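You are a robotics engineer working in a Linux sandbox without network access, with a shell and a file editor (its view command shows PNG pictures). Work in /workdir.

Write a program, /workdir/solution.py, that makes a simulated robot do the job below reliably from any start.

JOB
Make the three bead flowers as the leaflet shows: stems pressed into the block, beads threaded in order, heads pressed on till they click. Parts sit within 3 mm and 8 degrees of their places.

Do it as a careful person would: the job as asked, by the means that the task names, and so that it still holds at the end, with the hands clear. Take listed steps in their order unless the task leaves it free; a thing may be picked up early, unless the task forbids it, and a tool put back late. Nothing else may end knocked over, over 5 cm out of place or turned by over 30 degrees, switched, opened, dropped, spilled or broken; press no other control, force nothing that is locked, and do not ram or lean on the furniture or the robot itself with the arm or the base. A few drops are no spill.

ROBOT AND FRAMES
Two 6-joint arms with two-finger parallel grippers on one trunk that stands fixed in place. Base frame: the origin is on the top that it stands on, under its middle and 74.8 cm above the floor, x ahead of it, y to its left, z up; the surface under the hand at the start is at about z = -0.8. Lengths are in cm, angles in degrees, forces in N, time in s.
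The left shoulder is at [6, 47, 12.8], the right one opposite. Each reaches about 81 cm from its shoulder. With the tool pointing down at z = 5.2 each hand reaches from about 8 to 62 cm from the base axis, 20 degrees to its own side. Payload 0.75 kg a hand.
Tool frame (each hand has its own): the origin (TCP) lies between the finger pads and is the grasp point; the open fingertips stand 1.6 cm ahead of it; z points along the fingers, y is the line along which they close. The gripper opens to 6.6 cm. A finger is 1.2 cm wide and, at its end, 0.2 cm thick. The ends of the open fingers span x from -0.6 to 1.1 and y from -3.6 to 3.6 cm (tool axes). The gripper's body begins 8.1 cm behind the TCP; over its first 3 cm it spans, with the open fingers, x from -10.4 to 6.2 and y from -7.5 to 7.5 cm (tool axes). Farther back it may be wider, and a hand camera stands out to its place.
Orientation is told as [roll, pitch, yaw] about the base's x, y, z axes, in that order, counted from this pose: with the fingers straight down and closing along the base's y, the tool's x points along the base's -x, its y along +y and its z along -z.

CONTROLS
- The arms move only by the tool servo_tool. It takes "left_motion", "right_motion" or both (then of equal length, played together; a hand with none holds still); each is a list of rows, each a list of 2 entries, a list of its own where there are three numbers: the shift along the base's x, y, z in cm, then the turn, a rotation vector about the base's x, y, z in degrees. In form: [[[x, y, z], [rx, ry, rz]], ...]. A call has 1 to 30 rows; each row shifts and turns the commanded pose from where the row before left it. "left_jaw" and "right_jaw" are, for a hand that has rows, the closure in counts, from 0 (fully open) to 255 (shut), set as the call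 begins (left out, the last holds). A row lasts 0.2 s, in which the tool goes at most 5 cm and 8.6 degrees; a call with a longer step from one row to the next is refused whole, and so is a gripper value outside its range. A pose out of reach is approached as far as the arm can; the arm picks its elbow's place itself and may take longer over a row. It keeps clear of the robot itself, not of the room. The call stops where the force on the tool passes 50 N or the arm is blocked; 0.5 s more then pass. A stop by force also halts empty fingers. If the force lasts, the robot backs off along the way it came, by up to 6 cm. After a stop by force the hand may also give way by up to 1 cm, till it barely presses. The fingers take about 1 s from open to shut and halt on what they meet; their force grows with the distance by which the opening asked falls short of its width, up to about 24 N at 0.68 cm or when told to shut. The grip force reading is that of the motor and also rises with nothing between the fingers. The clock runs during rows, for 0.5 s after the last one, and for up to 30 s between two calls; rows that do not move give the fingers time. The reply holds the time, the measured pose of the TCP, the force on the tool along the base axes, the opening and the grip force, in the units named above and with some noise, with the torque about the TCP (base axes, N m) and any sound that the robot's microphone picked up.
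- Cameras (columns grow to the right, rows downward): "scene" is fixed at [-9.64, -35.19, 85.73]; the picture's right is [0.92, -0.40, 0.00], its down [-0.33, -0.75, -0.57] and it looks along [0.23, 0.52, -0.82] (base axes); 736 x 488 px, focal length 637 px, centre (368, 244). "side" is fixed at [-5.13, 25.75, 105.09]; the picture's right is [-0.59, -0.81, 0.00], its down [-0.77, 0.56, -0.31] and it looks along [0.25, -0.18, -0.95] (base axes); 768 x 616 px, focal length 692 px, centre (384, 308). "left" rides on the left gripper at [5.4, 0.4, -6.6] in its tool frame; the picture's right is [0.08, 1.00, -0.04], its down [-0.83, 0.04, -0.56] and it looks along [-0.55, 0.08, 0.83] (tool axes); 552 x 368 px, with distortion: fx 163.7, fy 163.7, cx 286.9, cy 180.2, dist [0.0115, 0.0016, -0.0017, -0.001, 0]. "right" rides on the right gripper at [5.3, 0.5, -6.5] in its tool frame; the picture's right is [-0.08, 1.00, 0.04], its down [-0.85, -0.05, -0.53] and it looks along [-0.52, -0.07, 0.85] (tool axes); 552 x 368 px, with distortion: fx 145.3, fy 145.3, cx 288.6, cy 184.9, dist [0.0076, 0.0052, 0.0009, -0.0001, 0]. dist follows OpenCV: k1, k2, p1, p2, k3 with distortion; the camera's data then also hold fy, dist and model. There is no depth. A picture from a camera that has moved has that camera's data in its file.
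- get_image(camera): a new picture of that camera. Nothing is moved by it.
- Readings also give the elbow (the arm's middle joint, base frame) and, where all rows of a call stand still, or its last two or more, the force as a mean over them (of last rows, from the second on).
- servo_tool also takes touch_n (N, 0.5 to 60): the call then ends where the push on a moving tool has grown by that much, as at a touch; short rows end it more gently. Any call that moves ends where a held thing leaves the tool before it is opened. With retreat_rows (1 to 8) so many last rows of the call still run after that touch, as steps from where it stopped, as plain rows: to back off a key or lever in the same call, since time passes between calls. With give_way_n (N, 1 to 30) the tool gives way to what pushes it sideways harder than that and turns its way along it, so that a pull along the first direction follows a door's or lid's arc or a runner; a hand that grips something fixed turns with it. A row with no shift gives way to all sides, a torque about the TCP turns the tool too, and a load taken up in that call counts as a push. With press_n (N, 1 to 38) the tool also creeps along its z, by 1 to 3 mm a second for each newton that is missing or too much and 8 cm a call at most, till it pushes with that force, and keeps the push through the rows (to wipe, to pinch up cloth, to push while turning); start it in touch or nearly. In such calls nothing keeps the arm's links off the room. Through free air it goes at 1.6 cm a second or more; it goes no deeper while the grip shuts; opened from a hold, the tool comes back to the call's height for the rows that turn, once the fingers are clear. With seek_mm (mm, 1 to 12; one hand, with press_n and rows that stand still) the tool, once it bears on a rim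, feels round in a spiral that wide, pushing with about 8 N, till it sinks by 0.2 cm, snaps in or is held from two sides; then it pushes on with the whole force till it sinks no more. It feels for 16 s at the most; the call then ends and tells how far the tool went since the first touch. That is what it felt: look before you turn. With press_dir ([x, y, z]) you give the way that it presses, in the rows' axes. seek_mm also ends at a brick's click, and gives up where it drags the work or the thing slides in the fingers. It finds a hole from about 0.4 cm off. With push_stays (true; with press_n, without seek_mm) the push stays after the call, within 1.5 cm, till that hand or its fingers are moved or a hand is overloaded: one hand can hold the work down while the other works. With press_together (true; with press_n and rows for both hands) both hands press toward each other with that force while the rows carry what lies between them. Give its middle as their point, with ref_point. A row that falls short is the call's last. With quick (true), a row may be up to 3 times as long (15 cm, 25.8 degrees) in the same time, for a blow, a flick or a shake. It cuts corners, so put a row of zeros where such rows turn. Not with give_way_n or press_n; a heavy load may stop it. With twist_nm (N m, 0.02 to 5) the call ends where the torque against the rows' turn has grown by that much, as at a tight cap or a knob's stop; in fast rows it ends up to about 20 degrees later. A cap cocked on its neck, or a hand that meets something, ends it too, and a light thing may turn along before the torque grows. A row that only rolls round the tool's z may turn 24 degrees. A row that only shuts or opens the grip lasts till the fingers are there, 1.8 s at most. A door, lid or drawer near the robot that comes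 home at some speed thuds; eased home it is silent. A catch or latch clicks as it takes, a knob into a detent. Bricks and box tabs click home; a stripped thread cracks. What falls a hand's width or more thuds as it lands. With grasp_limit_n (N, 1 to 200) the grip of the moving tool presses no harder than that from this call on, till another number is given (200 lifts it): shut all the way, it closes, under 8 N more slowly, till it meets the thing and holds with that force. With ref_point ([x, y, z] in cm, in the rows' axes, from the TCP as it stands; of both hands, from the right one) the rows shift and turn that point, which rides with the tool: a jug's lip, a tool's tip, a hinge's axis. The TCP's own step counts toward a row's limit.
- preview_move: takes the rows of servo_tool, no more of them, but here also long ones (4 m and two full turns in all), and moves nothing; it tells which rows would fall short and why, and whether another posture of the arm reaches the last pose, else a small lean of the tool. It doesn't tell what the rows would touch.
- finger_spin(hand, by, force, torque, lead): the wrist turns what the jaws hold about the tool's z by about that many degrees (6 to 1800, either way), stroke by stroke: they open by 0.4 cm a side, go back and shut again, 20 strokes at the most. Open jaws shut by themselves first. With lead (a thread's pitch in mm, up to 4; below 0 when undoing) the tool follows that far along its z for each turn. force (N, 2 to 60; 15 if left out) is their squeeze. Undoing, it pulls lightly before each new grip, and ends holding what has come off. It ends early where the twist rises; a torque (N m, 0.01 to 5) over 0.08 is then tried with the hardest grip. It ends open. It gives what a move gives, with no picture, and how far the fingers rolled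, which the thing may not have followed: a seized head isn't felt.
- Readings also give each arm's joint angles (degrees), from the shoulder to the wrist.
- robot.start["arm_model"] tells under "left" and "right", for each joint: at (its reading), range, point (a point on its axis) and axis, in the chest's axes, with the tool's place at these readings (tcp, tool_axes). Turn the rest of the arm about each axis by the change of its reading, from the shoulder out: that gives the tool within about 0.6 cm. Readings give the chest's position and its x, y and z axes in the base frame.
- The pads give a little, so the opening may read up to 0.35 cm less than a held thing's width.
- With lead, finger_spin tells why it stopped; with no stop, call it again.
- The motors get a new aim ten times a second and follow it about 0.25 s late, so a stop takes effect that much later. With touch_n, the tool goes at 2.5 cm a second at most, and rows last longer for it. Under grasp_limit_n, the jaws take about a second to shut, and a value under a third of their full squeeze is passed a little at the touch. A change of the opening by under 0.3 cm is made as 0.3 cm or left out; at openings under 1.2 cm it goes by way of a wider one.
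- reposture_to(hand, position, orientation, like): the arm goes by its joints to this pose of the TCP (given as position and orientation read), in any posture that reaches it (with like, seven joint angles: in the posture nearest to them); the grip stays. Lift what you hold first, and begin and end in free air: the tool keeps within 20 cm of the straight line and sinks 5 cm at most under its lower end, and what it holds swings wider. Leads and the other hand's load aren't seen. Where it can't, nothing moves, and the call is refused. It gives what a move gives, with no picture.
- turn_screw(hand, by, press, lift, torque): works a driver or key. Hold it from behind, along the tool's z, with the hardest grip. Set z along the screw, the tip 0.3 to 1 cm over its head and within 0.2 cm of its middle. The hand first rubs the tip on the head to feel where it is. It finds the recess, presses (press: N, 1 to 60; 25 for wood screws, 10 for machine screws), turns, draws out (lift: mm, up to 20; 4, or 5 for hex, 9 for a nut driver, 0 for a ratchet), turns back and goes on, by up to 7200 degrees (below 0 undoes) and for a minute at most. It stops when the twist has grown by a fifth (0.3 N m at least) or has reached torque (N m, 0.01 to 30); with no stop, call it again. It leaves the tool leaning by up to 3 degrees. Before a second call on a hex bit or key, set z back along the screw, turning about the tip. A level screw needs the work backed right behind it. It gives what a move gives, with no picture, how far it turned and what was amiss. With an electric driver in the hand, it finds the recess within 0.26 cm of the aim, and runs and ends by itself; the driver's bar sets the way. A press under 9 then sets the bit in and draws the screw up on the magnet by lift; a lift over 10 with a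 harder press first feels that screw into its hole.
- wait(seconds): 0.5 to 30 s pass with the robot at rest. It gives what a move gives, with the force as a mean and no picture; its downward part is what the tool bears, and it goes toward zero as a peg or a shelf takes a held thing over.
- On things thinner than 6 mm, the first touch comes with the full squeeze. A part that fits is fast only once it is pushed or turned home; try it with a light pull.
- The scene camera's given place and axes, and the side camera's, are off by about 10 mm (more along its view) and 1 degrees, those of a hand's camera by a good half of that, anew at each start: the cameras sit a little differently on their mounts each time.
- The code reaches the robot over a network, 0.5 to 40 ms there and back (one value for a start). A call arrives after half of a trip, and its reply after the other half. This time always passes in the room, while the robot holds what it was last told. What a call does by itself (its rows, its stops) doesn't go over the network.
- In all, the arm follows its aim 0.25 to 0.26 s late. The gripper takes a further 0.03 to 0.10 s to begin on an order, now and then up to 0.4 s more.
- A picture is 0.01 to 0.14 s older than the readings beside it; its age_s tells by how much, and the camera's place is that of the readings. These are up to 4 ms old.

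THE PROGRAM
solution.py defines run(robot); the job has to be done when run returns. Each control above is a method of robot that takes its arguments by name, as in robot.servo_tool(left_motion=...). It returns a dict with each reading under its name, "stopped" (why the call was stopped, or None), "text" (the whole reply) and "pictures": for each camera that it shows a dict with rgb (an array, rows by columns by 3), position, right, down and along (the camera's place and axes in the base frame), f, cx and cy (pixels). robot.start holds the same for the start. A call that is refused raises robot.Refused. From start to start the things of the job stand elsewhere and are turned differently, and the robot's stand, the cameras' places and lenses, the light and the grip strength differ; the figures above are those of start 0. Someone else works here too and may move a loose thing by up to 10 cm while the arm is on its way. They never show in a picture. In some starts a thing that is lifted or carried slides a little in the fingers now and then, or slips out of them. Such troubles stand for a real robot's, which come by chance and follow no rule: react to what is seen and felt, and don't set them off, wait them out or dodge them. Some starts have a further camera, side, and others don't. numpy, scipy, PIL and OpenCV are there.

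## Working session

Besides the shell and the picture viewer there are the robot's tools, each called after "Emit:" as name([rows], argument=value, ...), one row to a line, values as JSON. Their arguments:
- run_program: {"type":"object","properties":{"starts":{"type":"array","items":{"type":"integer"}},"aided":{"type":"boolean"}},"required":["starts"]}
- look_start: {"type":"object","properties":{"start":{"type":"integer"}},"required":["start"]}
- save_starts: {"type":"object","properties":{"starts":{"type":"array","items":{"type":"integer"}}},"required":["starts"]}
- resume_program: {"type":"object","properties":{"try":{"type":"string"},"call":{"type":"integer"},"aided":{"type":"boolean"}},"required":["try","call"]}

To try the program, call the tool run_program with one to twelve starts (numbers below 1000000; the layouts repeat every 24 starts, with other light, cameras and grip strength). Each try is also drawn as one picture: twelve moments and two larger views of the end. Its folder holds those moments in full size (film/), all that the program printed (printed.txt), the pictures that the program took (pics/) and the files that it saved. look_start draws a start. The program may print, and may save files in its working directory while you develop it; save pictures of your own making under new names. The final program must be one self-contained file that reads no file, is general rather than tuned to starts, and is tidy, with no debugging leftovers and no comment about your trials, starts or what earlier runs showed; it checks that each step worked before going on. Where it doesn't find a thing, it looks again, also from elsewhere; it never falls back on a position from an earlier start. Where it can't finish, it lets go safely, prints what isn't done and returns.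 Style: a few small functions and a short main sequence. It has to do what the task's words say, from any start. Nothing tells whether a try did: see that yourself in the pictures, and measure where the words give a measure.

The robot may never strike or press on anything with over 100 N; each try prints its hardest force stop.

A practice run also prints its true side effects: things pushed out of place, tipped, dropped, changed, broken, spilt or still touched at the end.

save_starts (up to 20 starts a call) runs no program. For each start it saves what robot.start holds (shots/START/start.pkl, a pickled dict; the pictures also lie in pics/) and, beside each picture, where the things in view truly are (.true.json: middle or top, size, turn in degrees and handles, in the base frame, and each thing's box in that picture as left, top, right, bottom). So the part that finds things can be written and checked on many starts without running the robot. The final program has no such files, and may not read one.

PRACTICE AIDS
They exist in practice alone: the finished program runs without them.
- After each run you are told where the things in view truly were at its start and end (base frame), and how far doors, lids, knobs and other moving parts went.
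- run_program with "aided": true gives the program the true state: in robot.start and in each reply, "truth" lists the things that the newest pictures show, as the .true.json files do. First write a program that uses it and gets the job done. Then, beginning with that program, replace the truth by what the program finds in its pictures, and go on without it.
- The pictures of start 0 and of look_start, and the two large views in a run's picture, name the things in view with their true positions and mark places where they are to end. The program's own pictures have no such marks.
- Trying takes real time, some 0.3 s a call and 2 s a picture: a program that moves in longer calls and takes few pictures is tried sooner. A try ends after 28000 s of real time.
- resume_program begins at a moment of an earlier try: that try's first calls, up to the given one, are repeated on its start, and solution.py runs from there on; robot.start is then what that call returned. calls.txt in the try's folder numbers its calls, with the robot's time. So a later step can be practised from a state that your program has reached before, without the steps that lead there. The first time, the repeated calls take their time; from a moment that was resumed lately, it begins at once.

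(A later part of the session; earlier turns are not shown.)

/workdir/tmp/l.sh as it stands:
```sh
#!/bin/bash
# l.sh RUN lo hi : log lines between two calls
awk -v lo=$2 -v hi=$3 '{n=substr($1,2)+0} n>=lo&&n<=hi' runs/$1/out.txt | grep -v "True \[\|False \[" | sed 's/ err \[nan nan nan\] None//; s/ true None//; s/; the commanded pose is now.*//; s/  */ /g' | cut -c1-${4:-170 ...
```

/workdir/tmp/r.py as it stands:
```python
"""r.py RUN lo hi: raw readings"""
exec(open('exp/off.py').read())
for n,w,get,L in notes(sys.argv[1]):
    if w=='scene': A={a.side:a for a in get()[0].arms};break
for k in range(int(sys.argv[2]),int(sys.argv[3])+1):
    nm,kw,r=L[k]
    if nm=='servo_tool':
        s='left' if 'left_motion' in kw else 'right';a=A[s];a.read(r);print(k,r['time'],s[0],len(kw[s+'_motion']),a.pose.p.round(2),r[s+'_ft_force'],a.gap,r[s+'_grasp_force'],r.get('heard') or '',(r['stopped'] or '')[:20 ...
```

```bash
cd /workdir && cat src/h_act.py src/i_main.py
```

```text
# ---------------------------------------------------------------- handling one part

# Offsets (ahead, sideways) at which a part is offered when it meets a rim.
PECKS = [(0, 0), (-0.1, 0), (-0.03, 0), (-0.06, 0.1), (-0.06, -0.1), (0.12, 0), (-0.18, 0), (0.08, 0.13), (0.08, -0.13),
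         (0.26, 0), (-0.28, 0)]
FREE_WAY = {"stem": 1.55, "bead": 0.7, "head": 0.65}    # a part that gets this far is not on a rim
PROBE_WAY = {"stem": 1.95, "bead": 1.95, "head": 1.05}
GRIPPED_PUSH, MOST_PUSH = 13, 40   # the hardest push on a part in the fingers, and with shut fingertips
HEAD_YIELD = 0.45                  # a hand that gets farther than that has slid on the head or tipped it


def travel(arm, room, pose, gap):
    """Brings the hand to a pose by a free way; empty fingers take the given opening."""
    goal, arm.lead = arm.reachable([arm.joints_for(pose)])[0], np.zeros(6)
    for via in room.route(arm, goal, gap):
        arm.play([via], None if arm.load else gap)


def glance(arm, room, pose, point, all_round=False):
    """Views of a point from two free places beside a pose of the tool or from all round, and then from that pose."""
    way, side, views = flat(point - pose(arm.mount.p)), 3 * pose.R[:, 1], []
    ahead, far = unit(way) * np.clip(norm(way), 4, 6), way + 9 * circle(5 * all_round)
    near = [ahead + side, 0.4 * ahead - side, ahead - side, side, -side, ahead + 4 * Z, -0.6 * ahead, 4 * Z]
    for shift in (*far, *near):
        if len(views) < 2 + 3 * all_round and room.allows(arm, [arm.tool(arm.goal), pose + shift, pose]):
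            arm.line(pose + shift)
            views.append(look(arm))
    arm.line(pose)
    return views + [look(arm)]


def leans_back(pose):
    """Whether the fingers stand between the camera and what is below them."""
    return angle(pose.R[:, 0], Z) < 65


def examine(arm, room, part, move):
    """Looks closely at a part and mends its pose. Gives the precise grasp, or None if a new plan is needed."""
    travel(arm, room, move.grasp + HOVER * Z, opening(part, move.held))
    middle = move.grasp(move.held(Z * part.waist))
    views = glance(arm, room, move.grasp + (HOVER - 1) * Z, middle, part.sort != "head" and not part.upright)
    way = part.pose.axis if part.sort == "stem" else Z
    found = [locate(views, part.at(part.pose + shift * way), 1.4, 0.8) for shift in (0, 0.9, -0.9)]
    pose, shown = max(found, key=lambda item: item[1] - 0.02 * norm(item[0].p - part.pose.p))
    note("see", part, views, pose, shown)  #DEV
    if part.sort != "stem":
        other, better = surest(locate(views, guess, 1.2, 0.6) for guess in part.resting(part.base, part.leans))
        if better > shown: say("   other", angle(other.axis, Z), heading(other.axis), better)  #DEV
        if better > max(shown + 0.04, SURE) and (shown < FAINT or angle(other.axis, pose.axis) > 15):
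            part.pose = other
            return None
    if locate(views[-1:], part.at(pose), 0.4, 0.1)[1] < GONE:
        raise Failed(f"the {part} is no longer where it was")
    grasp, part.pose = pose * part.pose.inv * move.grasp, pose
    return grasp if room.cost(arm, grasp, HOVER, opening(part, move.held)) < move.cost + HARD else None


def take(arm, part, move, grasp):
    """Grips a part and lifts it."""
    arm.sink(grasp, PAD)
    arm.grip(0)
    held = arm.pose.inv * grasp * move.held
    note("grip", part, arm, grasp, held, move)  #DEV
    width = 2 * part.radius if part.sort == "stem" else np.ptp(move.held(part.points)[:, 1])
    if not 0.87 * width - 0.13 < arm.gap < 1.2 * width:
        raise Failed(f"the fingers have no good hold of the {part}")
    arm.load, part.pose = part.at(held + Y * (move.held.p - held.p)), None
    arm.line(grasp + HOVER * Z, 1.2)


def let_go(arm):
    """Opens the fingers and tells where the part was."""
    pose, gap, arm.load = arm.pose * arm.load.pose, opening(arm.load, arm.load.pose), None
    arm.grip(gap)
    return pose


def back_off(arm):
    """Lifts the hand clear after trouble. It keeps a part that it still holds."""
    if arm.gap < EMPTY_GAP:
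        arm.load = None
    if not arm.load:
        arm.grip(min(arm.gap + 1, FULL_GAP))
    arm.play([q for q in arm.postures(arm.pose, arm.pose + HOVER * Z, 1.5) if q is not None])
    arm.sync()


def check_hold(arm, views):
    """Measures how the part sits in the fingers, in which it may have slid or tipped, and masks it in the views."""
    part, riding = arm.load.at(arm.pose * arm.load.pose), [view.in_hand() for view in views]
    across = arm.pose.R[:, 1]
    tip, lean = {"stem": (4 * across, 2), "bead": (7 * np.cross(across, Z), 2), "head": (0 * Z, 8)}[part.sort]
    slips = [(np.zeros(6), 0)] + [(np.r_[-way * Z, 0, 0, 0], 0.15) for way in (0.5, 1)]
    slips += [(np.r_[0, 0, 0, count * tip], 0.05) for count in (1, -1, 2, -2) if tip.any()]
    found = [(part.pose, FAINT)]
    for slip, doubt in slips:
        guess = part.at(nudged(part.pose, slip, part.waist * Z))
        pose, counts = measure(riding, guess, 0.7 + 0.05 * part.height, [0.2, 0.2, 0.2, lean, lean])
        found.append((pose, certainty(part, counts) - doubt))
    note("hold", arm, views, *surest(found), [c for _, c in found[1:]])  #DEV
    arm.load.pose = arm.pose.inv * surest(found)[0]
    for view in views:
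        view.hide_load()


def put_down(arm, room, part, move):
    """Sets the held part down on the table."""
    travel(arm, room, move.target + HOVER * Z, arm.gap)
    check_hold(arm, [look(arm)])
    target = aligned(move.target, arm.load.pose, move.target * move.held)
    arm.sink(target + -0.2 * Z, PAD)
    note("put", part, arm, target)  #DEV
    pose = let_go(arm)
    part.pose = pose + Z * (move.target(move.held.p) - pose.p)
    arm.line(target + HOVER * Z, 2)


def straighten(arm, room, move):
    """Presses a stem's foot on the table and rights the hand about the grip, so that the stem pivots in the fingers."""
    travel(arm, room, move.target + HOVER * Z, arm.gap)
    arm.sink(move.target, PAD)
    pivot = Pose(arm.load.middle)
    leaning = move.target * pivot
    upright = Pose(leaning.p, swing(leaning.axis, -Z) @ leaning.R)
    for done in np.linspace(0, 1, 15):
        arm.press(leaning.towards(upright, done) * pivot.inv, 5)
        say("      right", done, arm.push, (arm.pose * pivot).p - leaning.p, arm.gap)  #DEV
    sunk = (upright + Z * (arm.pose(pivot.p) - upright.p)) * pivot.inv
    arm.load.pose = sunk.inv * move.target * move.held
    note("righted", arm, [look(arm)])  #DEV
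    arm.line(sunk + HOVER * Z, 2)
    check_hold(arm, [look(arm)])


def find_flower(views, flower):
    """Measures where a flower stands."""
    foot, counts = measure(views, flower.column(), 1.2, [1, 1, 0.3, 1, 1])
    note("column", flower, flower.column(), views, foot, counts)  #DEV
    if np.sort(counts[0] / (counts[1] + 8))[-2:].mean() < SURE:
        raise Failed("the block is no longer where it was")
    flower.stand(foot)


def check_flower(arm, flower):
    """Makes sure that as much of a flower as the hand can see is still in its place."""
    view = look(arm)
    view.hide_load()
    counts = measure([view], flower.column().at(flower.foot), 0.4, [0.3, 0.3, 0.1, 0.1, 0.1])[1]
    DEV["view"] = view  #DEV
    if counts[1].sum() > 20 and share(counts) < GONE:
        raise Failed("the block is no longer under the hand")


def engage(arm, room, flower, hover):
    """Offers the held part till stem and hole find each other; gives the tool pose at which to let go."""
    for ahead, sideways in PECKS:
        views = glance(arm, room, hover, flower.foot.p, leans_back(hover))
        check_hold(arm, views)
        find_flower(views, flower)
        entry = aligned(hover, arm.load.pose, Pose(flower.foot(Z * flower.mouth)))
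        entry += ahead * np.cross(entry.R[:, 1], Z) + sideways * entry.R[:, 1]
        arm.sink(entry + 0.3 * Z, arm.load.pose.p)
        check_flower(arm, flower)
        note("over", flower, arm, entry, (ahead, sideways), [DEV["view"]])  #DEV
        way = arm.probe(entry, PROBE_WAY[arm.load.sort])
        if way > FREE_WAY[arm.load.sort]:
            return entry + -Z * (min(way, flower.depth) if arm.load.sort == "bead" else flower.depth)
        note("blocked", flower, arm, entry, [look(arm)])  #DEV
        arm.line(entry + 4 * Z, 1.5)
    raise Failed(f"the {arm.load} does not go on")


def push(arm, pose, most, way):
    """Pushes down harder and harder, till the thing below clicks or has yielded that way."""
    for force in np.arange(6, 1.3 * most, 4):
        if "snap" not in Arm.heard and arm.push < most and arm.pose.p[2] > pose.p[2] - way:
            arm.press(pose, force)
            say("      press", force, arm.push, arm.pose.p - pose.p)  #DEV
    arm.press(pose, 0)


def find_mounted(views, part):
    """The pose of a part on its flower, or None if it does not show there."""
    pose, shown = locate(views, replace(part, pieces=[piece for piece in part.pieces if piece.colour]), 0.6, 0.4)
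    note("sits", part, views, pose, shown)  #DEV
    return pose if shown > SURE and norm(pose.p - part.pose.p) < 1 else None


def mount(arm, room, flower, move):
    """Puts the held part on its flower."""
    sort, hover, Arm.heard = arm.load.sort, move.target + (flower.depth + 4) * Z, ""
    travel(arm, room, hover, arm.gap)
    end = engage(arm, room, flower, hover)
    if sort == "head":
        push(arm, end, GRIPPED_PUSH, HEAD_YIELD)
        if "snap" not in Arm.heard and arm.pose.p[2] < end.p[2] - HEAD_YIELD:
            if not find_mounted([look(arm)], arm.load.at(end * arm.load.pose)):
                raise Failed(f"the {arm.load} missed the stem")
    else:
        arm.line(end, 0.7)
    note("in", flower, arm, end)  #DEV
    flower.add(let_go(arm), firm="snap" in Arm.heard)
    arm.line(hover, 2)
    if sort == "bead":
        flower.firm = bool(find_mounted(glance(arm, room, hover, flower.foot.p, leans_back(hover)), flower.last))


def make_sure(arm, room, flower, move):
    """Looks for the part that was put on last. Shut fingertips press a stem or a head till it clicks."""
    part, hover = flower.last, move.target + 4 * Z
    travel(arm, room, hover, FULL_GAP)
    views = glance(arm, room, hover, flower.foot.p)
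    pose = part.sort == "head" and find_mounted(views, part)
    if not pose:
        find_flower(views, flower)
        pose = find_mounted(views, part)
    if not pose:
        flower.undo()
        raise Failed(f"the {part} is not on its flower")
    if part.sort != "bead":
        touch = move.target + (pose(Z * part.height) - move.target(PAD))
        arm.grip(0)
        arm.sink(touch + 0.2 * Z, PAD)
        arm.line(touch + -0.2 * Z)
        push(arm, touch, MOST_PUSH, 1.6)
        arm.line(hover)
        if "snap" not in Arm.heard:
            raise Failed(f"the {part} did not click")
    flower.firm = True


# ---------------------------------------------------------------- the job

# Viewpoints (x, y, z, yaw, tilt) from which the hand cameras see the whole table.
TOURS = {"left": [(39, 40, 24, 20, -15), (40, 40, 26, 30, 15), (37, 40, 25, 67, 8), (30, 39, 24, 113, -4),
                  (34, 34, 25, 100, -15), (31, 22, 24, 62, -8), (26, 12, 25, 0, 25), (14, 14, 24, 10, 0),
                  (36, 7, 24, -22, 6), (22, 4, 24, -70, 15), (16, 16, 24, -108, -13), (30, 20, 24, -140, -15),
                  (34, 20, 24, -76, -15), (35, 38, 24, -120, -3), (39, 44, 24, -140, -15), (31, 37, 25, -30, 0)],
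         "right": [(29, -23, 24, 99, 6), (39, -13, 24, 41, 20), (26, -2, 24, 79, -2), (16, -6, 24, 18, -8),
                   (35, -5, 24, -56, -12), (23, -12, 24, -95, -2), (36, -16, 24, -44, -9), (29, -37, 25, 20, 0)]}
RESTS = {"left": (30, 45, 25, 0, 0), "right": (30, -45, 25, 0, 0)}
MOST_MOVES, MOST_TRIES = 12, 7   # moves for one part, and tries for one move


def viewpoint(arm, x, y, z, yaw, tilt):
    """A pose high over the table, and higher by what hangs from the hand."""
    return tool_pose([x, y, z + (arm.load.waist if arm.load else 0)], yaw, tilt)


class Builder:
    """Works with one arm at a time while the other one rests."""

    def __init__(self, robot):
        self.troubles, self.scene, self.part = (Failed, robot.Refused), None, None
        self.arms = [Arm(robot, side) for side in TOURS]
        self.busy = self.arms[-1]

    def go(self, pose):
        if self.scene:
            travel(self.busy, Room(self.scene, self.arms), pose, FULL_GAP)
        else:
            self.busy.play([self.busy.joints_for(pose)], FULL_GAP)

    def use(self, arm):
        """Sends the arm that worked last to its resting place unless it goes on."""
        if self.busy is not arm:
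            self.go(viewpoint(self.busy, *RESTS[self.busy.side]))
        self.busy = arm or self.busy

    def tour(self, scatter):
        """Pictures of the whole table, from viewpoints that are scattered round the usual ones."""
        views = []
        for arm in self.arms:
            self.use(arm)
            for place in TOURS[arm.side]:
                pose = viewpoint(arm, *(place + scatter * RANDOM.uniform(-1, 1, 5) * [1, 1, 0.3, 5, 2]))
                if arm.joints_for(pose) is None or (self.scene and Room(self.scene, self.arms).crowds(arm, pose)):
                    continue
                self.go(pose)
                views.append(look(arm))
        return views

    def get_bearings(self):
        """Calibrates the arms, reads the leaflet and finds the kit."""
        for arm in self.arms:
            arm.sync()
        for scatter in (0, 1, 1.5):
            try:
                matches = Matches(self.tour(scatter))
                calibrate(self.arms, matches)
                self.scene = Scene(matches.views, matches.points())
                note("scene", self)  #DEV
                return
            except Failed as trouble:
                print(f"Looking again: {trouble}")
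        raise Failed("the kit was not found")

    def plan(self, part, tried):
        """The next move for a part or, where the fingers can't get at it, for a neighbour that is in their way."""
        holding = any(arm.load for arm in self.arms)
        if not holding and part.pose is None:
            raise Failed(f"the {part} is not in sight")
        for candidate in [self.part] if holding else [part, *self.scene.neighbours(part)]:
            move = Planner(self.scene, self.arms, candidate, tried).next_move()
            if move.cost < np.inf:
                return candidate, move
        raise Failed(f"no way to get at the {part}")

    def advance(self, part, tried):
        """Plans a move that is unlike those that were tried, and makes it."""
        self.part, move = self.plan(part, tried)
        room, flower = Room(self.scene, self.arms, self.part), self.scene.flower_of(self.part)
        note("move", self, self.part, move)  #DEV
        tried.append(move)
        self.use(move.arm)
        if self.part not in self.scene.loose:
            return make_sure(move.arm, room, flower, move)
        if not move.arm.load:
            grasp = examine(move.arm, room, self.part, move)
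            if not grasp:
                return None
            take(move.arm, self.part, move, grasp)
        if move.mounts:
            return mount(move.arm, room, flower, move)
        if self.part.sort == "stem" and self.part.at(move.target * move.held).upright:
            return straighten(move.arm, room, move)
        return put_down(move.arm, room, self.part, move)

    def recover(self):
        """A part that slipped right over its flower may be on it. After other trouble, all is looked at anew."""
        arm, part, flower = self.busy, self.part, self.scene.flower_of(self.part)
        held, was = arm.load, arm.pose * arm.load.pose if arm.load else part.pose or flower.foot
        back_off(arm)
        if held and not arm.load and norm(flat(was.p - flower.foot.p)) < 1 and part is self.scene.to_do[0]:
            flower.add(was, firm=False)
            return
        if part in self.scene.loose:
            part.pose = None
        self.scene.survey(self.tour(3), held=arm.load and part)
        if part.sort == "stem" and part.pose and not part.upright:   # its ends look alike, but it topples over its foot
            part.pose = min(part.pose, part.flipped.pose, key=lambda pose: norm(flat(pose.p - was.p)))
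        note("scene", self)  #DEV

    def handle(self, part):
        """Makes one move with a part. After trouble it looks again and tries another way."""
        self.part, tried = part, []
        for failures in range(MOST_TRIES):
            try:
                if failures:
                    self.recover()
                if part in self.scene.to_do:
                    self.advance(part, tried)
                return
            except self.troubles as trouble:
                print(f"Trouble with the {part}: {trouble}")
        raise Failed(f"the {part} could not be handled")

    def add(self, part):
        """Mounts a part."""
        for _ in range(MOST_MOVES):
            self.handle(part)
            if part not in self.scene.to_do:
                return
        raise Failed(f"the {part} could not be mounted")

    def make_room(self):
        """Moves the beads and heads that the flowers would hem in to free spots."""
        for part in self.scene.loose:
            if part.sort != "stem" and part.pose and hemmed_in(self.scene, self.arms, part):
                self.handle(part)

    def withdraw(self):
        """Sets down what a hand still holds and takes the hands clear."""
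        for arm in self.arms:
            try:
                if arm.load and arm.gap > EMPTY_GAP:
                    planner = Planner(self.scene, self.arms, self.part)
                    self.use(arm)
                    put_down(arm, planner.room, self.part, planner.lay_aside())
                self.use(None)
            except self.troubles as trouble:
                print(f"The {self.busy.side} hand is not clear: {trouble}")


def run(robot):
    builder = Builder(robot)
    try:
        builder.get_bearings()
        builder.make_room()
        for part in builder.scene.to_do:
            builder.add(part)
        print("The three flowers are made.")
    except builder.troubles as trouble:
        left = ", ".join(map(str, builder.scene.to_do)) if builder.scene else "all parts"
        print(f"Stopped: {trouble}. Not mounted: {left}.")
    builder.withdraw()
```

```bash
cd /workdir && sh tmp/l.sh 047_start207 793 1140 | cut -c1-170; for c in 854 917 978 1041; do python tmp/r.py 047_start207 $((c-5)) $((c+1)); echo; done
```

```text
[793 798s] TROUBLE Trouble with the white head: something is in the hand's way
[844 864s] block 0.62
[844 864s] white head [ 15.3 -20.22 -0.51] 0.05 0.48 1.66
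[844 864s] white head [ 15.29 -20.21 -0.58] 0.02 0.50 0.95
[844 864s] white head [ 14.02 -19.09 0.38] 49.72 0.32 0.68
[844 864s] SCENE scale 1.02 table -0.26 missing [] lying ['red head'] [5, 6, 5]
[844 864s] MOVE white head right mount 5.43 [ 15.41 -20.12 2.24] 10 -> [23.75 0.75 15.04] 10
[851 900s] see 3 moved [ 0.23 0.38 -0.1 ] lean 0.05 cert 0.47
[854 910s] TROUBLE Trouble with the white head: something is in the hand's way
[907 976s] block 0.68
[907 976s] white head [ 15.24 -20.42 -0.52] 0.01 0.49 1.23
[907 976s] white head [ 15.25 -20.39 -0.55] 0.01 0.45 0.94
[907 976s] white head [ 14.18 -18.63 1.34] 49.33 0.44 0.83
[907 976s] white head [ 14.03 -13.5 2.15] 86.18 0.30 0.35
[907 976s] SCENE scale 1.02 table -0.26 missing [] lying ['red head'] [5, 6, 5]
[907 976s] MOVE white head right mount 5.04 [ 15.38 -20.46 2.23] 10 -> [23.58 0.8 15.04] 10
[914 1012s] see 3 moved [0.17 0.35 0.03] lean 0.02 cert 0.47
[917 1020s] TROUBLE Trouble with the white head: something is in the hand's way
[968 1088s] block 0.68
[968 1088s] white head [ 15.28 -20.39 -0.45] 0.03 0.47 1.35
[968 1088s] white head [ 15.42 -22.09 0.67] 49.16 0.47 0.94
[968 1088s] white head [ 14.27 -19.27 0.42] 48.94 0.38 0.79
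[968 1088s] SCENE scale 1.02 table -0.26 missing [] lying ['red head'] [5, 6, 5]
[968 1088s] MOVE white head right mount 5.86 [ 14.98 -20.35 2.26] 0 -> [23.92 0.59 14.98] 0
[975 1126s] see 3 moved [ 0.05 0.4 -0.01] lean 0.03 cert 0.47
[975 1126s] other 0.01 143.12 0.47
[978 1135s] TROUBLE Trouble with the white head: something is in the hand's way
[1031 1205s] block 0.67
[1031 1205s] white head [ 15.28 -20.46 -0.49] 0.04 0.49 1.73
[1031 1205s] white head [ 15.27 -20.47 -0.51] 0.02 0.49 0.96
[1031 1205s] white head [ 24.45 -22.08 -0.32] 0.00 0.38 0.33
[1031 1205s] white head [ 20.47 -18.48 -0.25] 49.13 0.31 0.30
[1031 1205s] white head [ 24.93 -17.88 -0.26] 0.00 0.41 0.29
[1031 1205s] SCENE scale 1.02 table -0.26 missing [] lying ['red head'] [5, 6, 5]
[1031 1205s] MOVE white head right mount 6.56 [ 15.05 -20.66 2.23] 0 -> [23.38 0.8 15.03] 0
[1038 1245s] see 3 moved [ 0.01 0.4 -0.09] lean 0.05 cert 0.46
[1041 1254s] TROUBLE Trouble with the white head: something is in the hand's way
[1094 1324s] block 0.69
[1094 1324s] white head [ 15.07 -20.45 -0.55] 0.05 0.46 1.48
[1094 1324s] white head [13.03 -1.38 0. ] 0.03 0.75 0.72
[1094 1324s] white head [ 12.5 -18.11 -0.22] 0.01 0.37 0.71
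[1094 1324s] SCENE scale 1.02 table -0.26 missing [] lying ['red head'] [5, 6, 5]
[1094 1324s] MOVE white head left mount 2.09 [13.29 -1.54 2.72] 0 -> [23.75 0.36 15.02] 0
[1103 1359s] see 3 moved [-0.14 -0.43 -0.37] lean 0.11 cert 0.90
[1109 1370s] grip miss [-0.1 -0.16 -0.04] gap 4.37 4.55 push 5.20
[1118 1378s] hold 3 mid [ 0. -0.02 0.04] turn [-0.1 -0.6 -0.6] cert 0.83
[1118 1378s] column [-0.09 0.01 -0.08] lean [-0.1 -1.3] share 0.70 [0.9 0. 0.4 0.9 0.8]
[1124 1384s] OVER (0, 0) col [-0. -0.03] miss [0.04 0.06 0.17]
[1128 1387s] probe -0.33/1 -0.54/-0 -0.75/-2 -0.88/0
[1129 1388s] press 6.00 4.90 [-0.1 0.14 0.16]
[1130 1389s] press 10.00 14.90 [-0.02 -0.05 0.14]
[1131 1390s] in [-0.02 -0.06 0.16] push -0.20 gap 4.35
[1133 1392s] MOVE white head left shift 1.38 PRESS -> [23.67 0.39 17.02] 0
[1140 1398s] sits 3 moved [-0.03 0.03 0.17] lean 1.33 cert 0.88
850 900.5 r 2 [ 15.28 -20.27   7.19] [2.2, 3.6, -1.4] 6.58 0.1  
852 907.6 r 2 [ 15.66 -19.73   3.76] [-0.3, -0.3, 4.5] 6.58 0.2  
853 908.3 r 1 [ 15.8  -19.5    3.79] [-1.5, -1.7, 15.2] 6.6 0.6  
854 909.5 r 2 [ 15.64 -19.93   3.76] [0.0, 0.1, -1.0] 6.6 0.4  
855 910.6 r 3 [ 15.55 -19.92   3.75] [-0.4, 0.8, -0.9] 6.6 0.2  

913 1011.9 r 2 [ 15.49 -20.71   7.22] [-1.0, -3.5, -1.0] 6.58 0.1  
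915 1018.6 r 2 [ 15.55 -20.09   3.98] [0.1, 1.4, 2.1] 6.58 0.0  
916 1019.4 r 1 [ 15.63 -19.96   3.77] [-1.1, 0.4, 13.3] 6.58 0.0  
917 1020.3 r 2 [ 15.56 -20.16   3.8 ] [0.4, 0.6, -2.3] 6.58 0.0  
918 1021.4 r 3 [ 15.56 -20.17   3.8 ] [0.5, 0.8, -2.4] 6.58 0.1  

974 1126.3 r 2 [ 14.86 -20.48   7.29] [0.3, 4.8, -0.4] 6.58 0.0  
976 1133.0 r 2 [ 15.04 -20.     3.87] [0.2, 0.1, 1.9] 6.58 0.1  
977 1133.7 r 1 [ 14.95 -19.96   3.61] [-0.7, -0.3, 9.2] 6.6 0.4  
978 1134.7 r 2 [ 14.95 -19.97   3.61] [0.8, 1.6, 0.1] 6.58 0.0  
979 1135.8 r 3 [ 14.95 -19.97   3.61] [0.1, 0.4, 1.3] 6.58 0.0  

1037 1245.0 r 2 [ 15.14 -20.71   7.11] [0.3, 3.5, -2.0] 6.58 0.1  
1039 1251.8 r 2 [ 15.16 -20.33   3.76] [0.8, 0.6, 1.8] 6.58 0.1  
1040 1252.5 r 1 [ 15.16 -20.25   3.63] [0.1, -1.5, 12.8] 6.6 1.1  
1041 1253.5 r 2 [ 14.98 -20.31   3.67] [-0.3, -0.2, -1.3] 6.58 0.1  
1042 1254.6 r 3 [ 14.98 -20.3    3.67] [0.9, 1.1, -1.6] 6.58 0.1  
```

```bash
cd /workdir && sh tmp/l.sh 047_start207 0 130 | grep -i -E "white head|SCENE" | cut -c1-170; ls runs/047_start207 runs/047_start207/film | head -40; cat tmp/i.py; python tmp/i.py 047_start207 786 788 790
```

```text
[52 61s] white head [ 15.65 -20.21 -0.47] 0.02 0.46 1.57
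[52 61s] white head [ 25.01 -18.04 -0.51] 0.03 0.44 0.92
[52 61s] white head [44.69 -1.39 -0.36] 0.02 0.31 0.84
[52 61s] white head [ 15.73 -16.2 1.69] 94.53 0.36 0.94
[52 61s] white head [ 15.63 -20.21 -0.48] 0.01 0.47 0.94
[52 61s] white head [34.95 3.82 1.51] 89.22 0.42 0.94
[52 61s] white head [ 14.03 -27.88 -0.45] 0.01 0.46 0.93
[52 61s] white head [34.52 -6.54 1.37] 90.72 0.41 0.93
[52 61s] white head [40.75 -1.2 0.71] 49.14 0.43 0.93
[52 61s] white head [14.18 30.11 0.08] 49.07 0.38 0.85
[52 61s] white head [40.9 11.86 0.37] 48.95 0.33 0.83
[52 61s] SCENE scale 1.02 table -0.26 missing [] lying ['red head'] [0, 0, 0]
runs/047_start207:
calls.txt
film
film.png
log.pkl
notes.pkl
out.txt
pics
printed.txt
solution.py

runs/047_start207/film:
00_0s.png
01_39s.png
02_115s.png
03_162s.png
04_251s.png
05_346s.png
06_529s.png
07_723s.png
08_896s.png
09_1061s.png
10_1311s.png
11_1486s.png
"""i.py RUN n n n: whole pictures (nearest get_image at or after n)"""
exec(open('exp/off.py').read())
ims=[]
for a in sys.argv[1:]:
    if '_' in a: L=next(notes(a))[3];continue
    k=int(a)
    while L[k][0]!='get_image': k+=1
    im=cv2.imdecode(L[k][2]['pictures'][L[k][1]['camera']]['rgb'],1)[...,::-1].copy();im=cv2.resize(im,None,fx=.64,fy=.64,interpolation=cv2.INTER_AREA);cv2.putText(im,str(k),(2,14),0,.5,(0,0,255));ims.append(im)
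mont(ims,'tmp/a.png',4)
```

View /workdir/tmp/a.png

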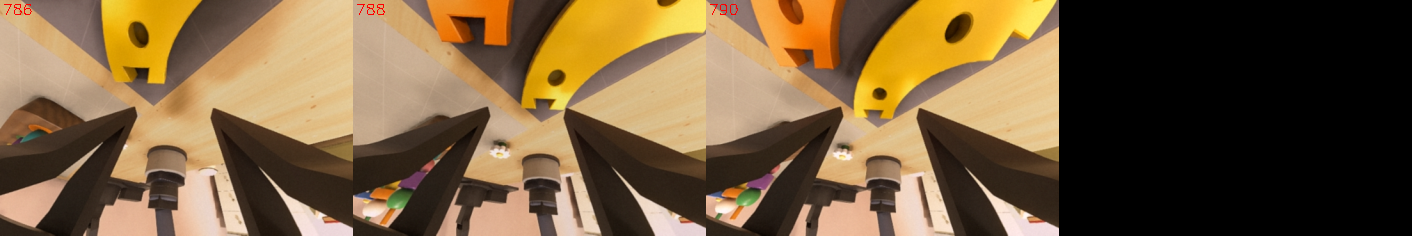

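```bash
cd /workdir && cat src/b_view.py src/d_parts.py src/e_survey.py
```

```text
# ---------------------------------------------------------------- pictures

CHROMA_AXES = unit(np.array([[1, -1, 0], [1, 1, -2]])).T.astype(np.float32)
FINGER_GREY = np.array([1.09, 1.0, 0.93])
EDGE_BIAS = 0.5   # pixels by which blur may make all outlines look wider or narrower
# Hue, usual saturation and hue tolerance in log-chroma space.
COLOURS = {"green": (146, 0.42, 45), "teal": (-151, 0.45, 35), "blue": (-112, 0.45, 35), "purple": (-55, 0.38, 38),
           "pink": (-4, 0.24, 45), "red": (37, 0.9, 38), "orange": (63, 0.7, 35), "yellow": (85, 0.85, 28),
           "olive": (122, 0.38, 48), "brown": (50, 0.45, 40), "wood": (65, 0.4, 60)}


class View:
    """A hand camera's picture and the place that it was taken from."""

    def __init__(self, picture, arm):
        self.rgb, self.arm, self.gap = picture["rgb"], arm, arm.gap
        self.size = np.array(self.rgb.shape[1::-1])
        self.focal = np.array([picture["f"], picture.get("fy", picture["f"])])
        self.middle = np.array([picture["cx"], picture["cy"]]) - 0.5
        self.dist = np.array(picture.get("dist", np.zeros(5)))
        self.q = arm.sharpened(arm.q, camera_pose(picture) * arm.told_mount.inv)
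        self.follow_arm()

    def follow_arm(self):
        """Applies the arm's calibration to the camera's place and colours, and masks the fingers."""
        self.tool = self.arm.tool(self.q + self.arm.offsets)
        self.pose = self.tool * self.arm.mount
        self.colours = self.balanced(self.rgb)
        self.hidden = np.zeros(self.rgb.shape[:2], np.uint8)
        for piece in finger_pieces(self.gap):
            self.hide(self.tool(piece))

    def balanced(self, rgb):
        return np.minimum(rgb * self.arm.balance, 255).astype(np.float32)

    def hide(self, points):
        """Masks a convex thing."""
        points = points[(points - self.pose.p) @ self.pose.axis > 0.2]
        if len(points):
            pixels = self.project(points).astype(np.float32)
            cv2.fillConvexPoly(self.hidden, np.round(8 * cv2.convexHull(pixels)).astype(np.int32), 1, shift=3)

    def hide_load(self):
        if self.arm.load:
            self.hide(self.tool(self.arm.load.pose(self.arm.load.points)))

    def in_hand(self):
        """The view as if it had ridden along with the hand since, like the part that the hand holds."""
        view = copy.copy(self)
        view.pose = self.arm.pose * self.arm.mount
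        return view

    def project(self, points):
        local = (np.asarray(points) - self.pose.p) @ self.pose.R
        xy = local[..., :2] / np.maximum(local[..., 2:], 0.2)
        k1, k2, p1, p2 = self.dist[:4]
        x, y = np.clip(xy[..., 0], -3, 3), np.clip(xy[..., 1], -3, 3)
        r2 = np.minimum(x * x + y * y, 1.1 * np.sum((self.size / 2 / self.focal) ** 2))
        skew = np.stack([2 * p1 * x * y + p2 * (r2 + 2 * x * x), p1 * (r2 + 2 * y * y) + 2 * p2 * x * y], -1)
        return (xy * (1 + k1 * r2 + k2 * r2 * r2)[..., None] + skew) * self.focal + self.middle

    def local_rays(self, pixels):
        matrix = np.r_[np.c_[np.diag(self.focal), self.middle], [Z]]
        xy = cv2.undistortPoints(np.array(pixels, float).reshape(-1, 1, 2), matrix, self.dist)[:, 0]
        return unit(np.c_[xy, np.ones(len(xy))])

    def shows(self, pixels):
        return sample(self.hidden, pixels, outside=1) == 0

    def zoom(self, points):
        """Pixels for each cm at these points."""
        return self.focal[0] / norm(points - self.pose.p)


def look(arm):
    """Takes a picture once the hand has come to rest."""
    time.sleep(0.4)
    return View(arm.robot.get_image(camera=arm.side)["pictures"][arm.side], arm)


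def finger_pieces(gap):
    """Convex pieces of both fingers in the tool frame."""
    sections = [(1.6, -0.2, 0.9, 0.2), (-1.5, -0.9, 1.6, 1.4), (-3.6, -2.0, 2.2, 2.6), (-6.8, -2.4, 2.2, 2.6)]
    return [np.array([[x, side * (gap / 2 + y), z] for z, *xs, thick in pair for x in xs for y in (0, thick)])
            for side in (-1, 1) for pair in zip(sections, sections[1:])]


def sample(image, pixels, outside=0):
    """Interpolated image values at an array of pixel positions."""
    shape = pixels.shape[:-1]
    where = pixels.astype(np.float32).reshape(-1, shape[-1] if shape else 1, 2)
    values = cv2.remap(image, where, None, cv2.INTER_LINEAR, borderValue=outside)
    return values.reshape(shape + image.shape[2:])


def logs(rgb):
    return np.log(rgb + 8)


def likeness(rgb, colour):
    """How well pixels match a colour: 0 is not at all, 1 is fully."""
    chroma = logs(rgb) @ CHROMA_AXES
    if colour == "white":
        return np.clip(1.4 - norm(chroma) / 0.16, 0, 1)
    hue, saturation, tolerance = COLOURS[colour]
    along, across = np.moveaxis(chroma @ turn(Z * hue)[:2, :2].astype(np.float32), -1, 0)
    off = np.degrees(np.arctan2(across, along)) / tolerance
    return np.clip(along / saturation, 0, 1.2) * np.clip(1 - off**2, 0, 1)


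# ---------------------------------------------------------------- fitting outlines

@dataclass
class Piece:
    """A convex piece of a thing. A mark lies on the other pieces and faces one way; a hole is a colourless mark."""
    points: np.ndarray
    colour: str = None
    faces: np.ndarray = None


def trace(view, pieces):
    """For each visible (pose, piece): its index, points along its outline, their pixels and outward normals.

    Later pieces hide earlier ones, and pieces of one colour merge.
    """
    loops = []
    for index, (pose, piece) in enumerate(pieces):
        if piece.faces is None or angle(pose.R @ piece.faces, view.pose.p - pose(piece.points[0])) < 72:
            pixels = view.project(pose(piece.points))
            loop = cv2.convexHull(pixels.astype(np.float32), returnPoints=False)[:, 0]
            steps = np.diff(pixels[np.r_[loop, loop[0]]], axis=0)
            loops.append((index, pose, piece, loop, pixels[loop], norm(steps), unit(steps)[:, ::-1] * [1, -1]))
    for index, pose, piece, loop, _, lengths, normals in loops:
        way = np.r_[0, np.cumsum(lengths + lengths.mean())]
        spots = np.linspace(0, way[-1], int(np.clip(lengths.sum() / 2, 14, 160)), endpoint=False)
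        points = np.stack([np.interp(spots, way, column) for column in piece.points[np.r_[loop, loop[0]]].T], 1)
        pixels = view.project(pose(points))
        normals = normals[np.minimum(np.searchsorted(way, spots, "right"), len(loop)) - 1]
        seen = view.shows(pixels + 1.5 * normals)
        for other, _, cover, _, corners, _, sides in loops:
            merged = other < index and piece.faces is None and piece.colour == cover.colour
            if cover.faces is None and (other > index or merged):
                seen &= np.max((pixels + normals) @ sides.T - np.sum(corners * sides, 1), 1) > 0
        if seen.sum() >= 3:
            yield index, points[seen], pixels[seen], normals[seen]


def edges(view, pixels, normals, colour, reach):
    """For each normal the way to the likeliest edge of a piece, its strength and how well its colour fits (0 to 1)."""
    steps = np.arange(-round(2 * reach) - 6, round(2 * reach) + 7) / 2
    lines = pixels[:, None] + normals[:, None] * steps[:, None]
    beside = normals[:, None, ::-1] * [0.8, -0.8]
    profile = np.mean([sample(view.rgb, lines + k * beside) for k in (-1, 0, 1)], 0, np.float32)
    slope = ndimage.gaussian_filter1d(profile, 1.3, axis=1, order=1)
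    steep = np.hypot(slope.mean(2), 1.5 * norm(slope @ CHROMA_AXES))
    profile = ndimage.uniform_filter1d(profile, 3, axis=1)
    change = np.roll(logs(profile), -3, 1) - np.roll(logs(profile), 3, 1)
    fits, contrast = np.maximum(change.mean(2), 0), 0
    if colour:
        like = likeness(view.balanced(profile), colour)
        inside, outside = np.maximum(np.roll(like, 3, 1), np.roll(like, 6, 1)), np.roll(like, -3, 1)
        contrast = np.hypot(change.mean(2), norm(change @ CHROMA_AXES))
        fits = np.maximum(inside - outside, 0) + inside * contrast * (1.5 if colour == "white" else 0.7)
        contrast = contrast * (outside < inside + 0.1)
    peak = (steep >= np.roll(steep, 1, 1)) & (steep > np.roll(steep, -1, 1)) & (abs(steps) <= reach) & view.shows(lines)
    strength, fits = np.tanh(2.5 * fits + 0.6 * contrast) * peak, np.minimum(5 * fits, 1) * peak
    rows, best = np.arange(len(pixels)), np.argmax(strength * np.exp(-(steps / reach) ** 2), 1)
    a, b, c = steep[rows, best - 1], steep[rows, best], steep[rows, best + 1]
    ways = steps[best] + np.clip(0.25 * (a - c) / np.minimum(a - 2 * b + c, -1e-6), -0.3, 0.3)
    return ways, strength[rows, best], fits[rows, best]


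def fit(views, model, spread, reach=0.5):
    """Fits outlines to the edges in some views.

    model(x) lists (pose, piece) pairs for the unknowns x, which are expected within spread of zero.
    Returns x and, for each piece, how many of its outline's points lie on an edge and how many are in sight.
    """
    spread = np.array(spread, float)
    x = np.zeros(len(spread))
    counts = np.zeros((2, len(model(x))))
    for shrink in (1, 1, 0.7, 0.45, 0.25, 0.1, 0.1):
        pieces, nudged, rows = model(x), [model(x + nudge) for nudge in np.diag(0.01 * spread)], []
        for view in views:
            for index, points, pixels, normals in trace(view, pieces):
                span = np.clip(shrink * reach * view.zoom(pieces[index][0](points.mean(0))), 1.5, 40)
                moved = view.project([other[index][0](points) for other in nudged])
                rows.append((100 * np.sum((moved - pixels) * normals, 2).T,
                             *edges(view, pixels, normals, pieces[index][1].colour, span),
                             np.full(len(points), span), np.full(len(points), index)))
        if not rows:
            return x, 0 * counts
        slopes, misses, strengths, fits, reaches, owners = map(np.concatenate, zip(*rows))
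        slopes = np.c_[slopes, np.full(len(slopes), EDGE_BIAS)]
        step, weights = np.zeros(len(x) + 1), strengths / reaches
        for _ in range(4):
            step = np.linalg.lstsq(np.r_[slopes * weights[:, None], np.eye(len(step))],
                                   np.r_[misses * weights, -x / spread, 0], rcond=None)[0]
            weights = strengths / reaches / np.sqrt(1 + (4 * (misses - slopes @ step) / reaches) ** 2)
        x = x + step[:-1] * spread
        hits = (abs(misses - slopes @ step) < 1.1) * fits
        counts = np.array([np.bincount(owners, w, counts.shape[1]) for w in (hits, None)], float)
    return x, counts


def lathe(profile, count=24):
    """Points of a solid of revolution with the given (radius, height) profile."""
    return np.concatenate([radius * circle(count) + height * Z for radius, height in profile])


# ---------------------------------------------------------------- the kit

STEMS = {"yellow": (9.07, 3), "green": (13.7, 5), "orange": (12.55, 4)}   # length, and beads that fit on it
BEADS = {"green": ("round", 3), "purple": ("cube", 2), "teal": ("barrel", 1), "pink": ("round", 2),
         "orange": ("disc", 2), "yellow": ("barrel", 1), "white": ("round", 1)}
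BLOCK, RING_SPACING, STEM_DEPTH, HEAD_DEPTH = np.array([22, 8, 3.2]), 7.0, 2.2, 1.2


@dataclass(eq=False)
class Part:
    """A part of the kit. Its frame lies in the middle of its foot, with z up along its hole."""
    sort: str
    colour: str
    pieces: list
    waist: float            # height at which it is gripped
    leans: tuple = (0,)     # leans at which it can rest, the usual one first
    sides: int = 0          # faces or petals; 0 for a round part
    pose: Pose = None       # None while its place is unknown

    def __post_init__(self):
        self.points = np.concatenate([piece.points for piece in self.pieces])
        self.radius, self.height = norm(flat(self.points)).max(), self.points[:, 2].max()

    def __str__(self):
        return f"{self.colour} {self.sort}"

    @property
    def middle(self):
        return self.pose(self.waist * Z)

    @property
    def base(self):
        """The place on the ground under its middle."""
        return flat(self.middle) + Z * self.pose(self.points)[:, 2].min()

    @property
    def upright(self):
        return angle(self.pose.axis, Z) < 20

    @property
    def solid(self):
        half = np.array([self.radius, self.radius, self.height / 2])
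        return Solid(self.pose * Pose(half * Z), half, self.radius)

    @property
    def flipped(self):
        return self.at(self.pose * Pose(Z * self.height, DOWN))

    def laid(self, place, rotation):
        """The part as it touches the ground with its middle over a place."""
        foot = place - flat(rotation[:, 2]) * self.waist - Z * np.min(self.points @ rotation[2])
        return self.at(Pose(foot, rotation))

    def resting(self, place, leans):
        """The ways in which the part can rest at a place with some leans."""
        yaws = np.arange(0, 360, 15 if self.sort == "stem" else 45)
        spins = np.arange(3) * 120 / self.sides if self.sides else [0]
        return [self.laid(place, turn(Z * yaw) @ turn(Y * lean) @ turn(Z * 180 / (self.sides or 0.5)))
                for lean in leans for yaw in (yaws if lean % 180 else spins)]

    def at(self, pose):
        return replace(self, pose=pose)

    def scaled(self, scale):
        pieces = [replace(piece, points=scale * piece.points) for piece in self.pieces]
        return replace(self, pieces=pieces, waist=scale * self.waist)


def bead(colour, form):
    radius, end, half, *leans = {"round": (1.2, 0.62, 1.03, 47, 76), "disc": (1.5, 1.4, 0.57),
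                                 "barrel": (0.98, 0.74, 1.3, 83), "cube": (1.38, 1.38, 1.0, 90)}[form]
    profile = [(np.sqrt(radius**2 - (radius**2 - end**2) * t * t), half * (1 + t)) for t in np.linspace(-1, 1, 7)]
    sides = 4 if form == "cube" else 0
    holes = [Piece(lathe([(0.43, half + way * half)], 16), None, way * Z) for way in (1, -1)]
    return Part("bead", colour, [Piece(lathe(profile, sides or 24), colour)] + holes, half, (0, *leans), sides)


def blossom(colour, petals, spread, width, low, high):
    plate = [lathe([(width, low), (width, high)], 16) + spread * way for way in circle(petals)]
    plate.append(lathe([(spread, low), (spread, high)]))
    eye = lathe([(0.78, high), (0.73, high + 0.28), (0.4, high + 0.43), (0, high + 0.48)])
    pieces = on_socket([Piece(points, colour) for points in plate] + [Piece(eye, "yellow", Z)])
    return Part("head", colour, pieces, (low + high) / 2, (0, 49, 90, 180), petals)


def rod(colour, radius, low, high):
    profile = [(radius - 0.1, low), (radius, low + 0.4), (radius, high - 0.1), (radius - 0.05, high)]
    return Piece(lathe(profile, 16), colour)


def on_socket(pieces):
    return [Piece(lathe([(0.98, 0), (0.92, 1.45)]), "green"), *pieces, Piece(lathe([(0.98, 0)]), "green", -Z)]


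def kit():
    cup = lathe([(0.9, 1.45), (1.25, 1.7), (1.53, 2.2), (1.65, 3), (1.56, 3.75), (1.38, 4.62)])
    parts = [Part("stem", colour, [rod(colour.replace("green", "olive"), 0.28, 0, length)], length - 2, (90, 72))
             for colour, (length, _) in STEMS.items()]
    parts += [Part("head", "red", on_socket([Piece(cup, "red")]), 3.0, (78, 0, 180)),
              blossom("blue", 5, 1.3, 0.97, 1.45, 2.4), blossom("white", 9, 1.77, 0.51, 1.4, 2.25)]
    return parts + [bead(colour, form) for colour, (form, count) in BEADS.items() for _ in range(count)]


def ring(colour, scale):
    """A coloured ring on the block and the hole in it."""
    return [Piece(1.8 * scale * circle(32), colour, Z), Piece(0.41 * scale * circle(16), None, Z)]


def nudged(pose, x, pivot):
    """A pose shifted by x[:3] and turned by x[3:] about a point of its own."""
    return Pose(pose(pivot) + x[:3], turn(x[3:6]) @ pose.R) * Pose(-pivot)


def share(counts):
    """The share of some outlines that lies on edges."""
    return counts[0].sum() / (counts[1].sum() + 8)


def measure(views, part, reach, spread):
    """The pose of a part that lies within reach of where it is thought to be, and how well its pieces show there.

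    spread tells by how much it may be shifted along x, y, z and tipped about x, y.
    """
    def model(x):
        return list(itertools.product([nudged(part.pose, x, part.waist * Z)], part.pieces))
    x, counts = fit(views, model, [*spread, 15 if part.sides or not part.upright else 0.01], reach)
    return nudged(part.pose, x, part.waist * Z), counts


def certainty(part, counts):
    """How well a part shows: the mean share of its outlines of each colour, and of its holes, that lies on edges.

    Holes that are out of sight count as a faint match.
    """
    colours = np.array([piece.colour or "" for piece in part.pieces])
    groups = [counts[:, colours == colour] for colour in set(colours) if colour]
    shares = [share(group) for group in groups if group[1].sum() > 0.08 * counts[1].sum()] or [0]
    hits, points = counts[:, colours == ""].sum(1)
    return np.mean(shares + [(hits + 6) / (points + 20)] * ("" in colours))


def surest(found):
    return max(found, key=lambda item: item[1])


def locate(views, part, reach, rise=0.3):
    """The pose of a part that may be off by reach and rise, and how certain it is."""
    lean = 0.5 if part.upright else 2
    if part.sort == "stem" and part.upright:   # its lower end is hidden in a hole
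        part, lean = replace(part, pieces=[rod(part.pieces[0].colour, part.radius, 4.2, part.height)]), 1.5
    pose, counts = measure(views, part, reach, [reach, reach, rise, lean, lean])
    return pose, certainty(part, counts)


# ---------------------------------------------------------------- maps of the table

CELL = 0.25


def grid(xs, ys):
    return np.stack(np.meshgrid(np.arange(*xs, CELL), np.arange(*ys, CELL), 0, indexing="ij"), -1)[:, :, 0]


TABLE = grid((-8, 74), (-32, 72))


def mosaic(views, places, facing=Z, sharpness=6, images=None):
    """The colours at some places, mostly from the views that look straight at them; grey where none does."""
    total, weight = 0 if images else 1e-3, 1e-5
    for view, image in zip(views, images or [view.colours for view in views]):
        pixels = view.project(places)
        clear = sample(cv2.erode(1 - view.hidden, np.ones((9, 9)), borderValue=0), pixels)
        worth = clear * np.maximum(unit(view.pose.p - places) @ facing, 0) ** sharpness
        total, weight = total + sample(image, pixels) * worth[..., None], weight + worth
    return (total / weight[..., None]).astype(np.float32)


def annulus(inner, outer):
    steps = np.arange(-int(outer / CELL), int(outer / CELL) + 1) * CELL
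    radii = np.hypot(*np.meshgrid(steps, steps))
    return ((radii >= inner) & (radii <= outer)).astype(np.uint8)


def around(image, inner, outer):
    """The mean of a map over a ring round each cell."""
    return cv2.filter2D(image, -1, annulus(inner, outer) / annulus(inner, outer).sum())


def spot(image, radius, colour):
    """By how much round spots of this radius and colour stand out in a mosaic."""
    like = likeness(image, colour)
    return np.maximum(around(like, 0, 0.8 * radius) - 0.8 * around(like, 1.3 * radius + 0.1, 1.3 * radius + 0.5), 0)


def hole(image):
    """By how much each cell of a mosaic is darker than all of a small ring round it."""
    light = around(logs(image).mean(2), 0, 0.3)
    return np.tanh(np.maximum(cv2.erode(light, annulus(0.55, 0.76)) - light, 0) / 0.2)


def value_at(image, places):
    return sample(image, (places - TABLE[0, 0])[..., 1::-1] / CELL)


def away(places, distance):
    """The cells that are farther than that from all of some places."""
    return np.all([norm(flat(TABLE - place)) > distance for place in places], 0)


def peaks(score, count):
    """The places and values of a map's highest peaks."""
    tops = (score == cv2.dilate(score, np.ones((11, 11)))) & (score > 0)
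    best = np.argsort(-score[tops])[:count]
    return list(zip(TABLE[tops][best], score[tops][best]))


def nearest_views(views, place, count=5):
    """The nearest views of a place, all from one hand."""
    showing = [view for view in views if view.shows(view.project(place + circle(6))).all()]
    showing = sorted(showing, key=lambda view: norm(view.pose.p - place))[:count + 2]
    return max(([view for view in showing if view.arm is other.arm] for other in showing), key=len, default=[])[:count]


# ---------------------------------------------------------------- the leaflet

def leaflet_plane(points):
    """A frame at the foot of the leaning plane that holds most points: x to the right, y up the sheet."""
    a, b, c = points[RANDOM.integers(len(points), size=(3, 500))]
    normals = unit(np.cross(b - a, c - a))
    near = abs(normals @ points.T - np.sum(normals * a, 1)[:, None]) < 0.6
    points = points[near[np.argmax(near.sum(1) * (abs(normals[:, 0]) > 0.5))]]
    middle = points.mean(0)
    normal = np.linalg.svd(points - middle, full_matrices=False)[2][2]
    normal = -np.sign(normal[0]) * normal
    right = unit(np.cross(Z, normal))
    up = np.cross(normal, right)
    return Pose(middle - up * middle[2] / up[2], np.stack([right, up, normal], 1))


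class Leaflet:
    """The leaflet seen flat, measured by the brown block drawn on it. A second sheet may stand beside it."""

    def __init__(self, views, points):
        points = points[(points[:, 2] > 3.5) & (norm(points) < 110)]
        self.pose = leaflet_plane(points[points[:, 1] > -15])
        self.page = grid((-25, 38), (0, 35))
        image = mosaic(views, self.pose(self.page), self.pose.axis, 3)
        paper = np.median(image[norm(self.page - [5, 14, 0]) < 11], 0)
        self.image = image * paper.mean() / paper
        brown = (likeness(self.image, "brown") > 0.3) & (self.image.mean(2) < 0.75 * paper.mean())
        low = abs(self.page[..., 1] - 3.5) < 2.5
        labels, count = ndimage.label(ndimage.binary_opening(brown & low, np.ones((24, 6))))
        if not count:
            raise Failed("the leaflet was not found")
        block = self.page[labels == 1 + np.argmax(np.bincount(labels.ravel())[1:])]
        self.corner, width = np.array([block[:, 0].min(), np.percentile(block[:, 1], 97)]), np.ptp(block[:, 0])
        self.zoom = width / BLOCK[0]
        spans = [(*self.corner[0] + width * np.array([-0.44, 1.05]), 0)]
        beside = [(x, z) for x, _, z in self.pose.inv(points) if x > spans[0][1] + 12 and abs(z) < 8]
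        if len(beside) > 5:
            left = np.percentile(beside, 2, axis=0)[0]
            spans.append((left - 4, left + 45, np.median(beside, 0)[1]))
        self.spans = spans  #DEV
        self.sheets = [Solid(self.pose * Pose(np.array([(left + right) / 2, 0.52 * width, forth - 8])),
                             np.array([(right - left) / 2, 0.54 * width, 8])) for left, right, forth in spans]

    def read(self, parts):
        """For each stem the beads and the head that the drawing shows on it: the best matching use of all parts."""
        likes = {part.colour: np.sqrt(likeness(self.image, part.colour)) for part in parts}

        def match(part, column, below):
            height = sum(other.height + 0.12 for other in below) + part.waist + 0.25
            spots = lattice([-0.7, 0, 0.7], np.linspace(-0.6, 0.6, 4) * min(part.waist, 1)) + [4 + 7 * column, height]
            cells = (self.corner + self.zoom * spots - self.page[0, 0, :2]) / CELL
            return sample(likes[part.colour], cells[:, ::-1]).mean()

        beams = [(0, [])]
        for column, (_, count) in enumerate(STEMS.values()):
            for level, sort in enumerate(["bead"] * count + ["head"]):
                beams = [(score + match(part, column, used[len(used) - level:]), used + [part]) for score, used in beams
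                         for part in {p.colour: p for p in parts if p.sort == sort and p not in used}.values()]
                beams = sorted(beams, key=lambda beam: -beam[0])[:60]
        self.scores = beams[0][0], beams[1][0]  #DEV
        if beams[0][0] < beams[1][0] + 0.08:
            raise Failed("the leaflet could not be read")
        order = iter(beams[0][1])
        return [[stem] + list(itertools.islice(order, STEMS[stem.colour][1] + 1)) for stem in parts[:3]]
```

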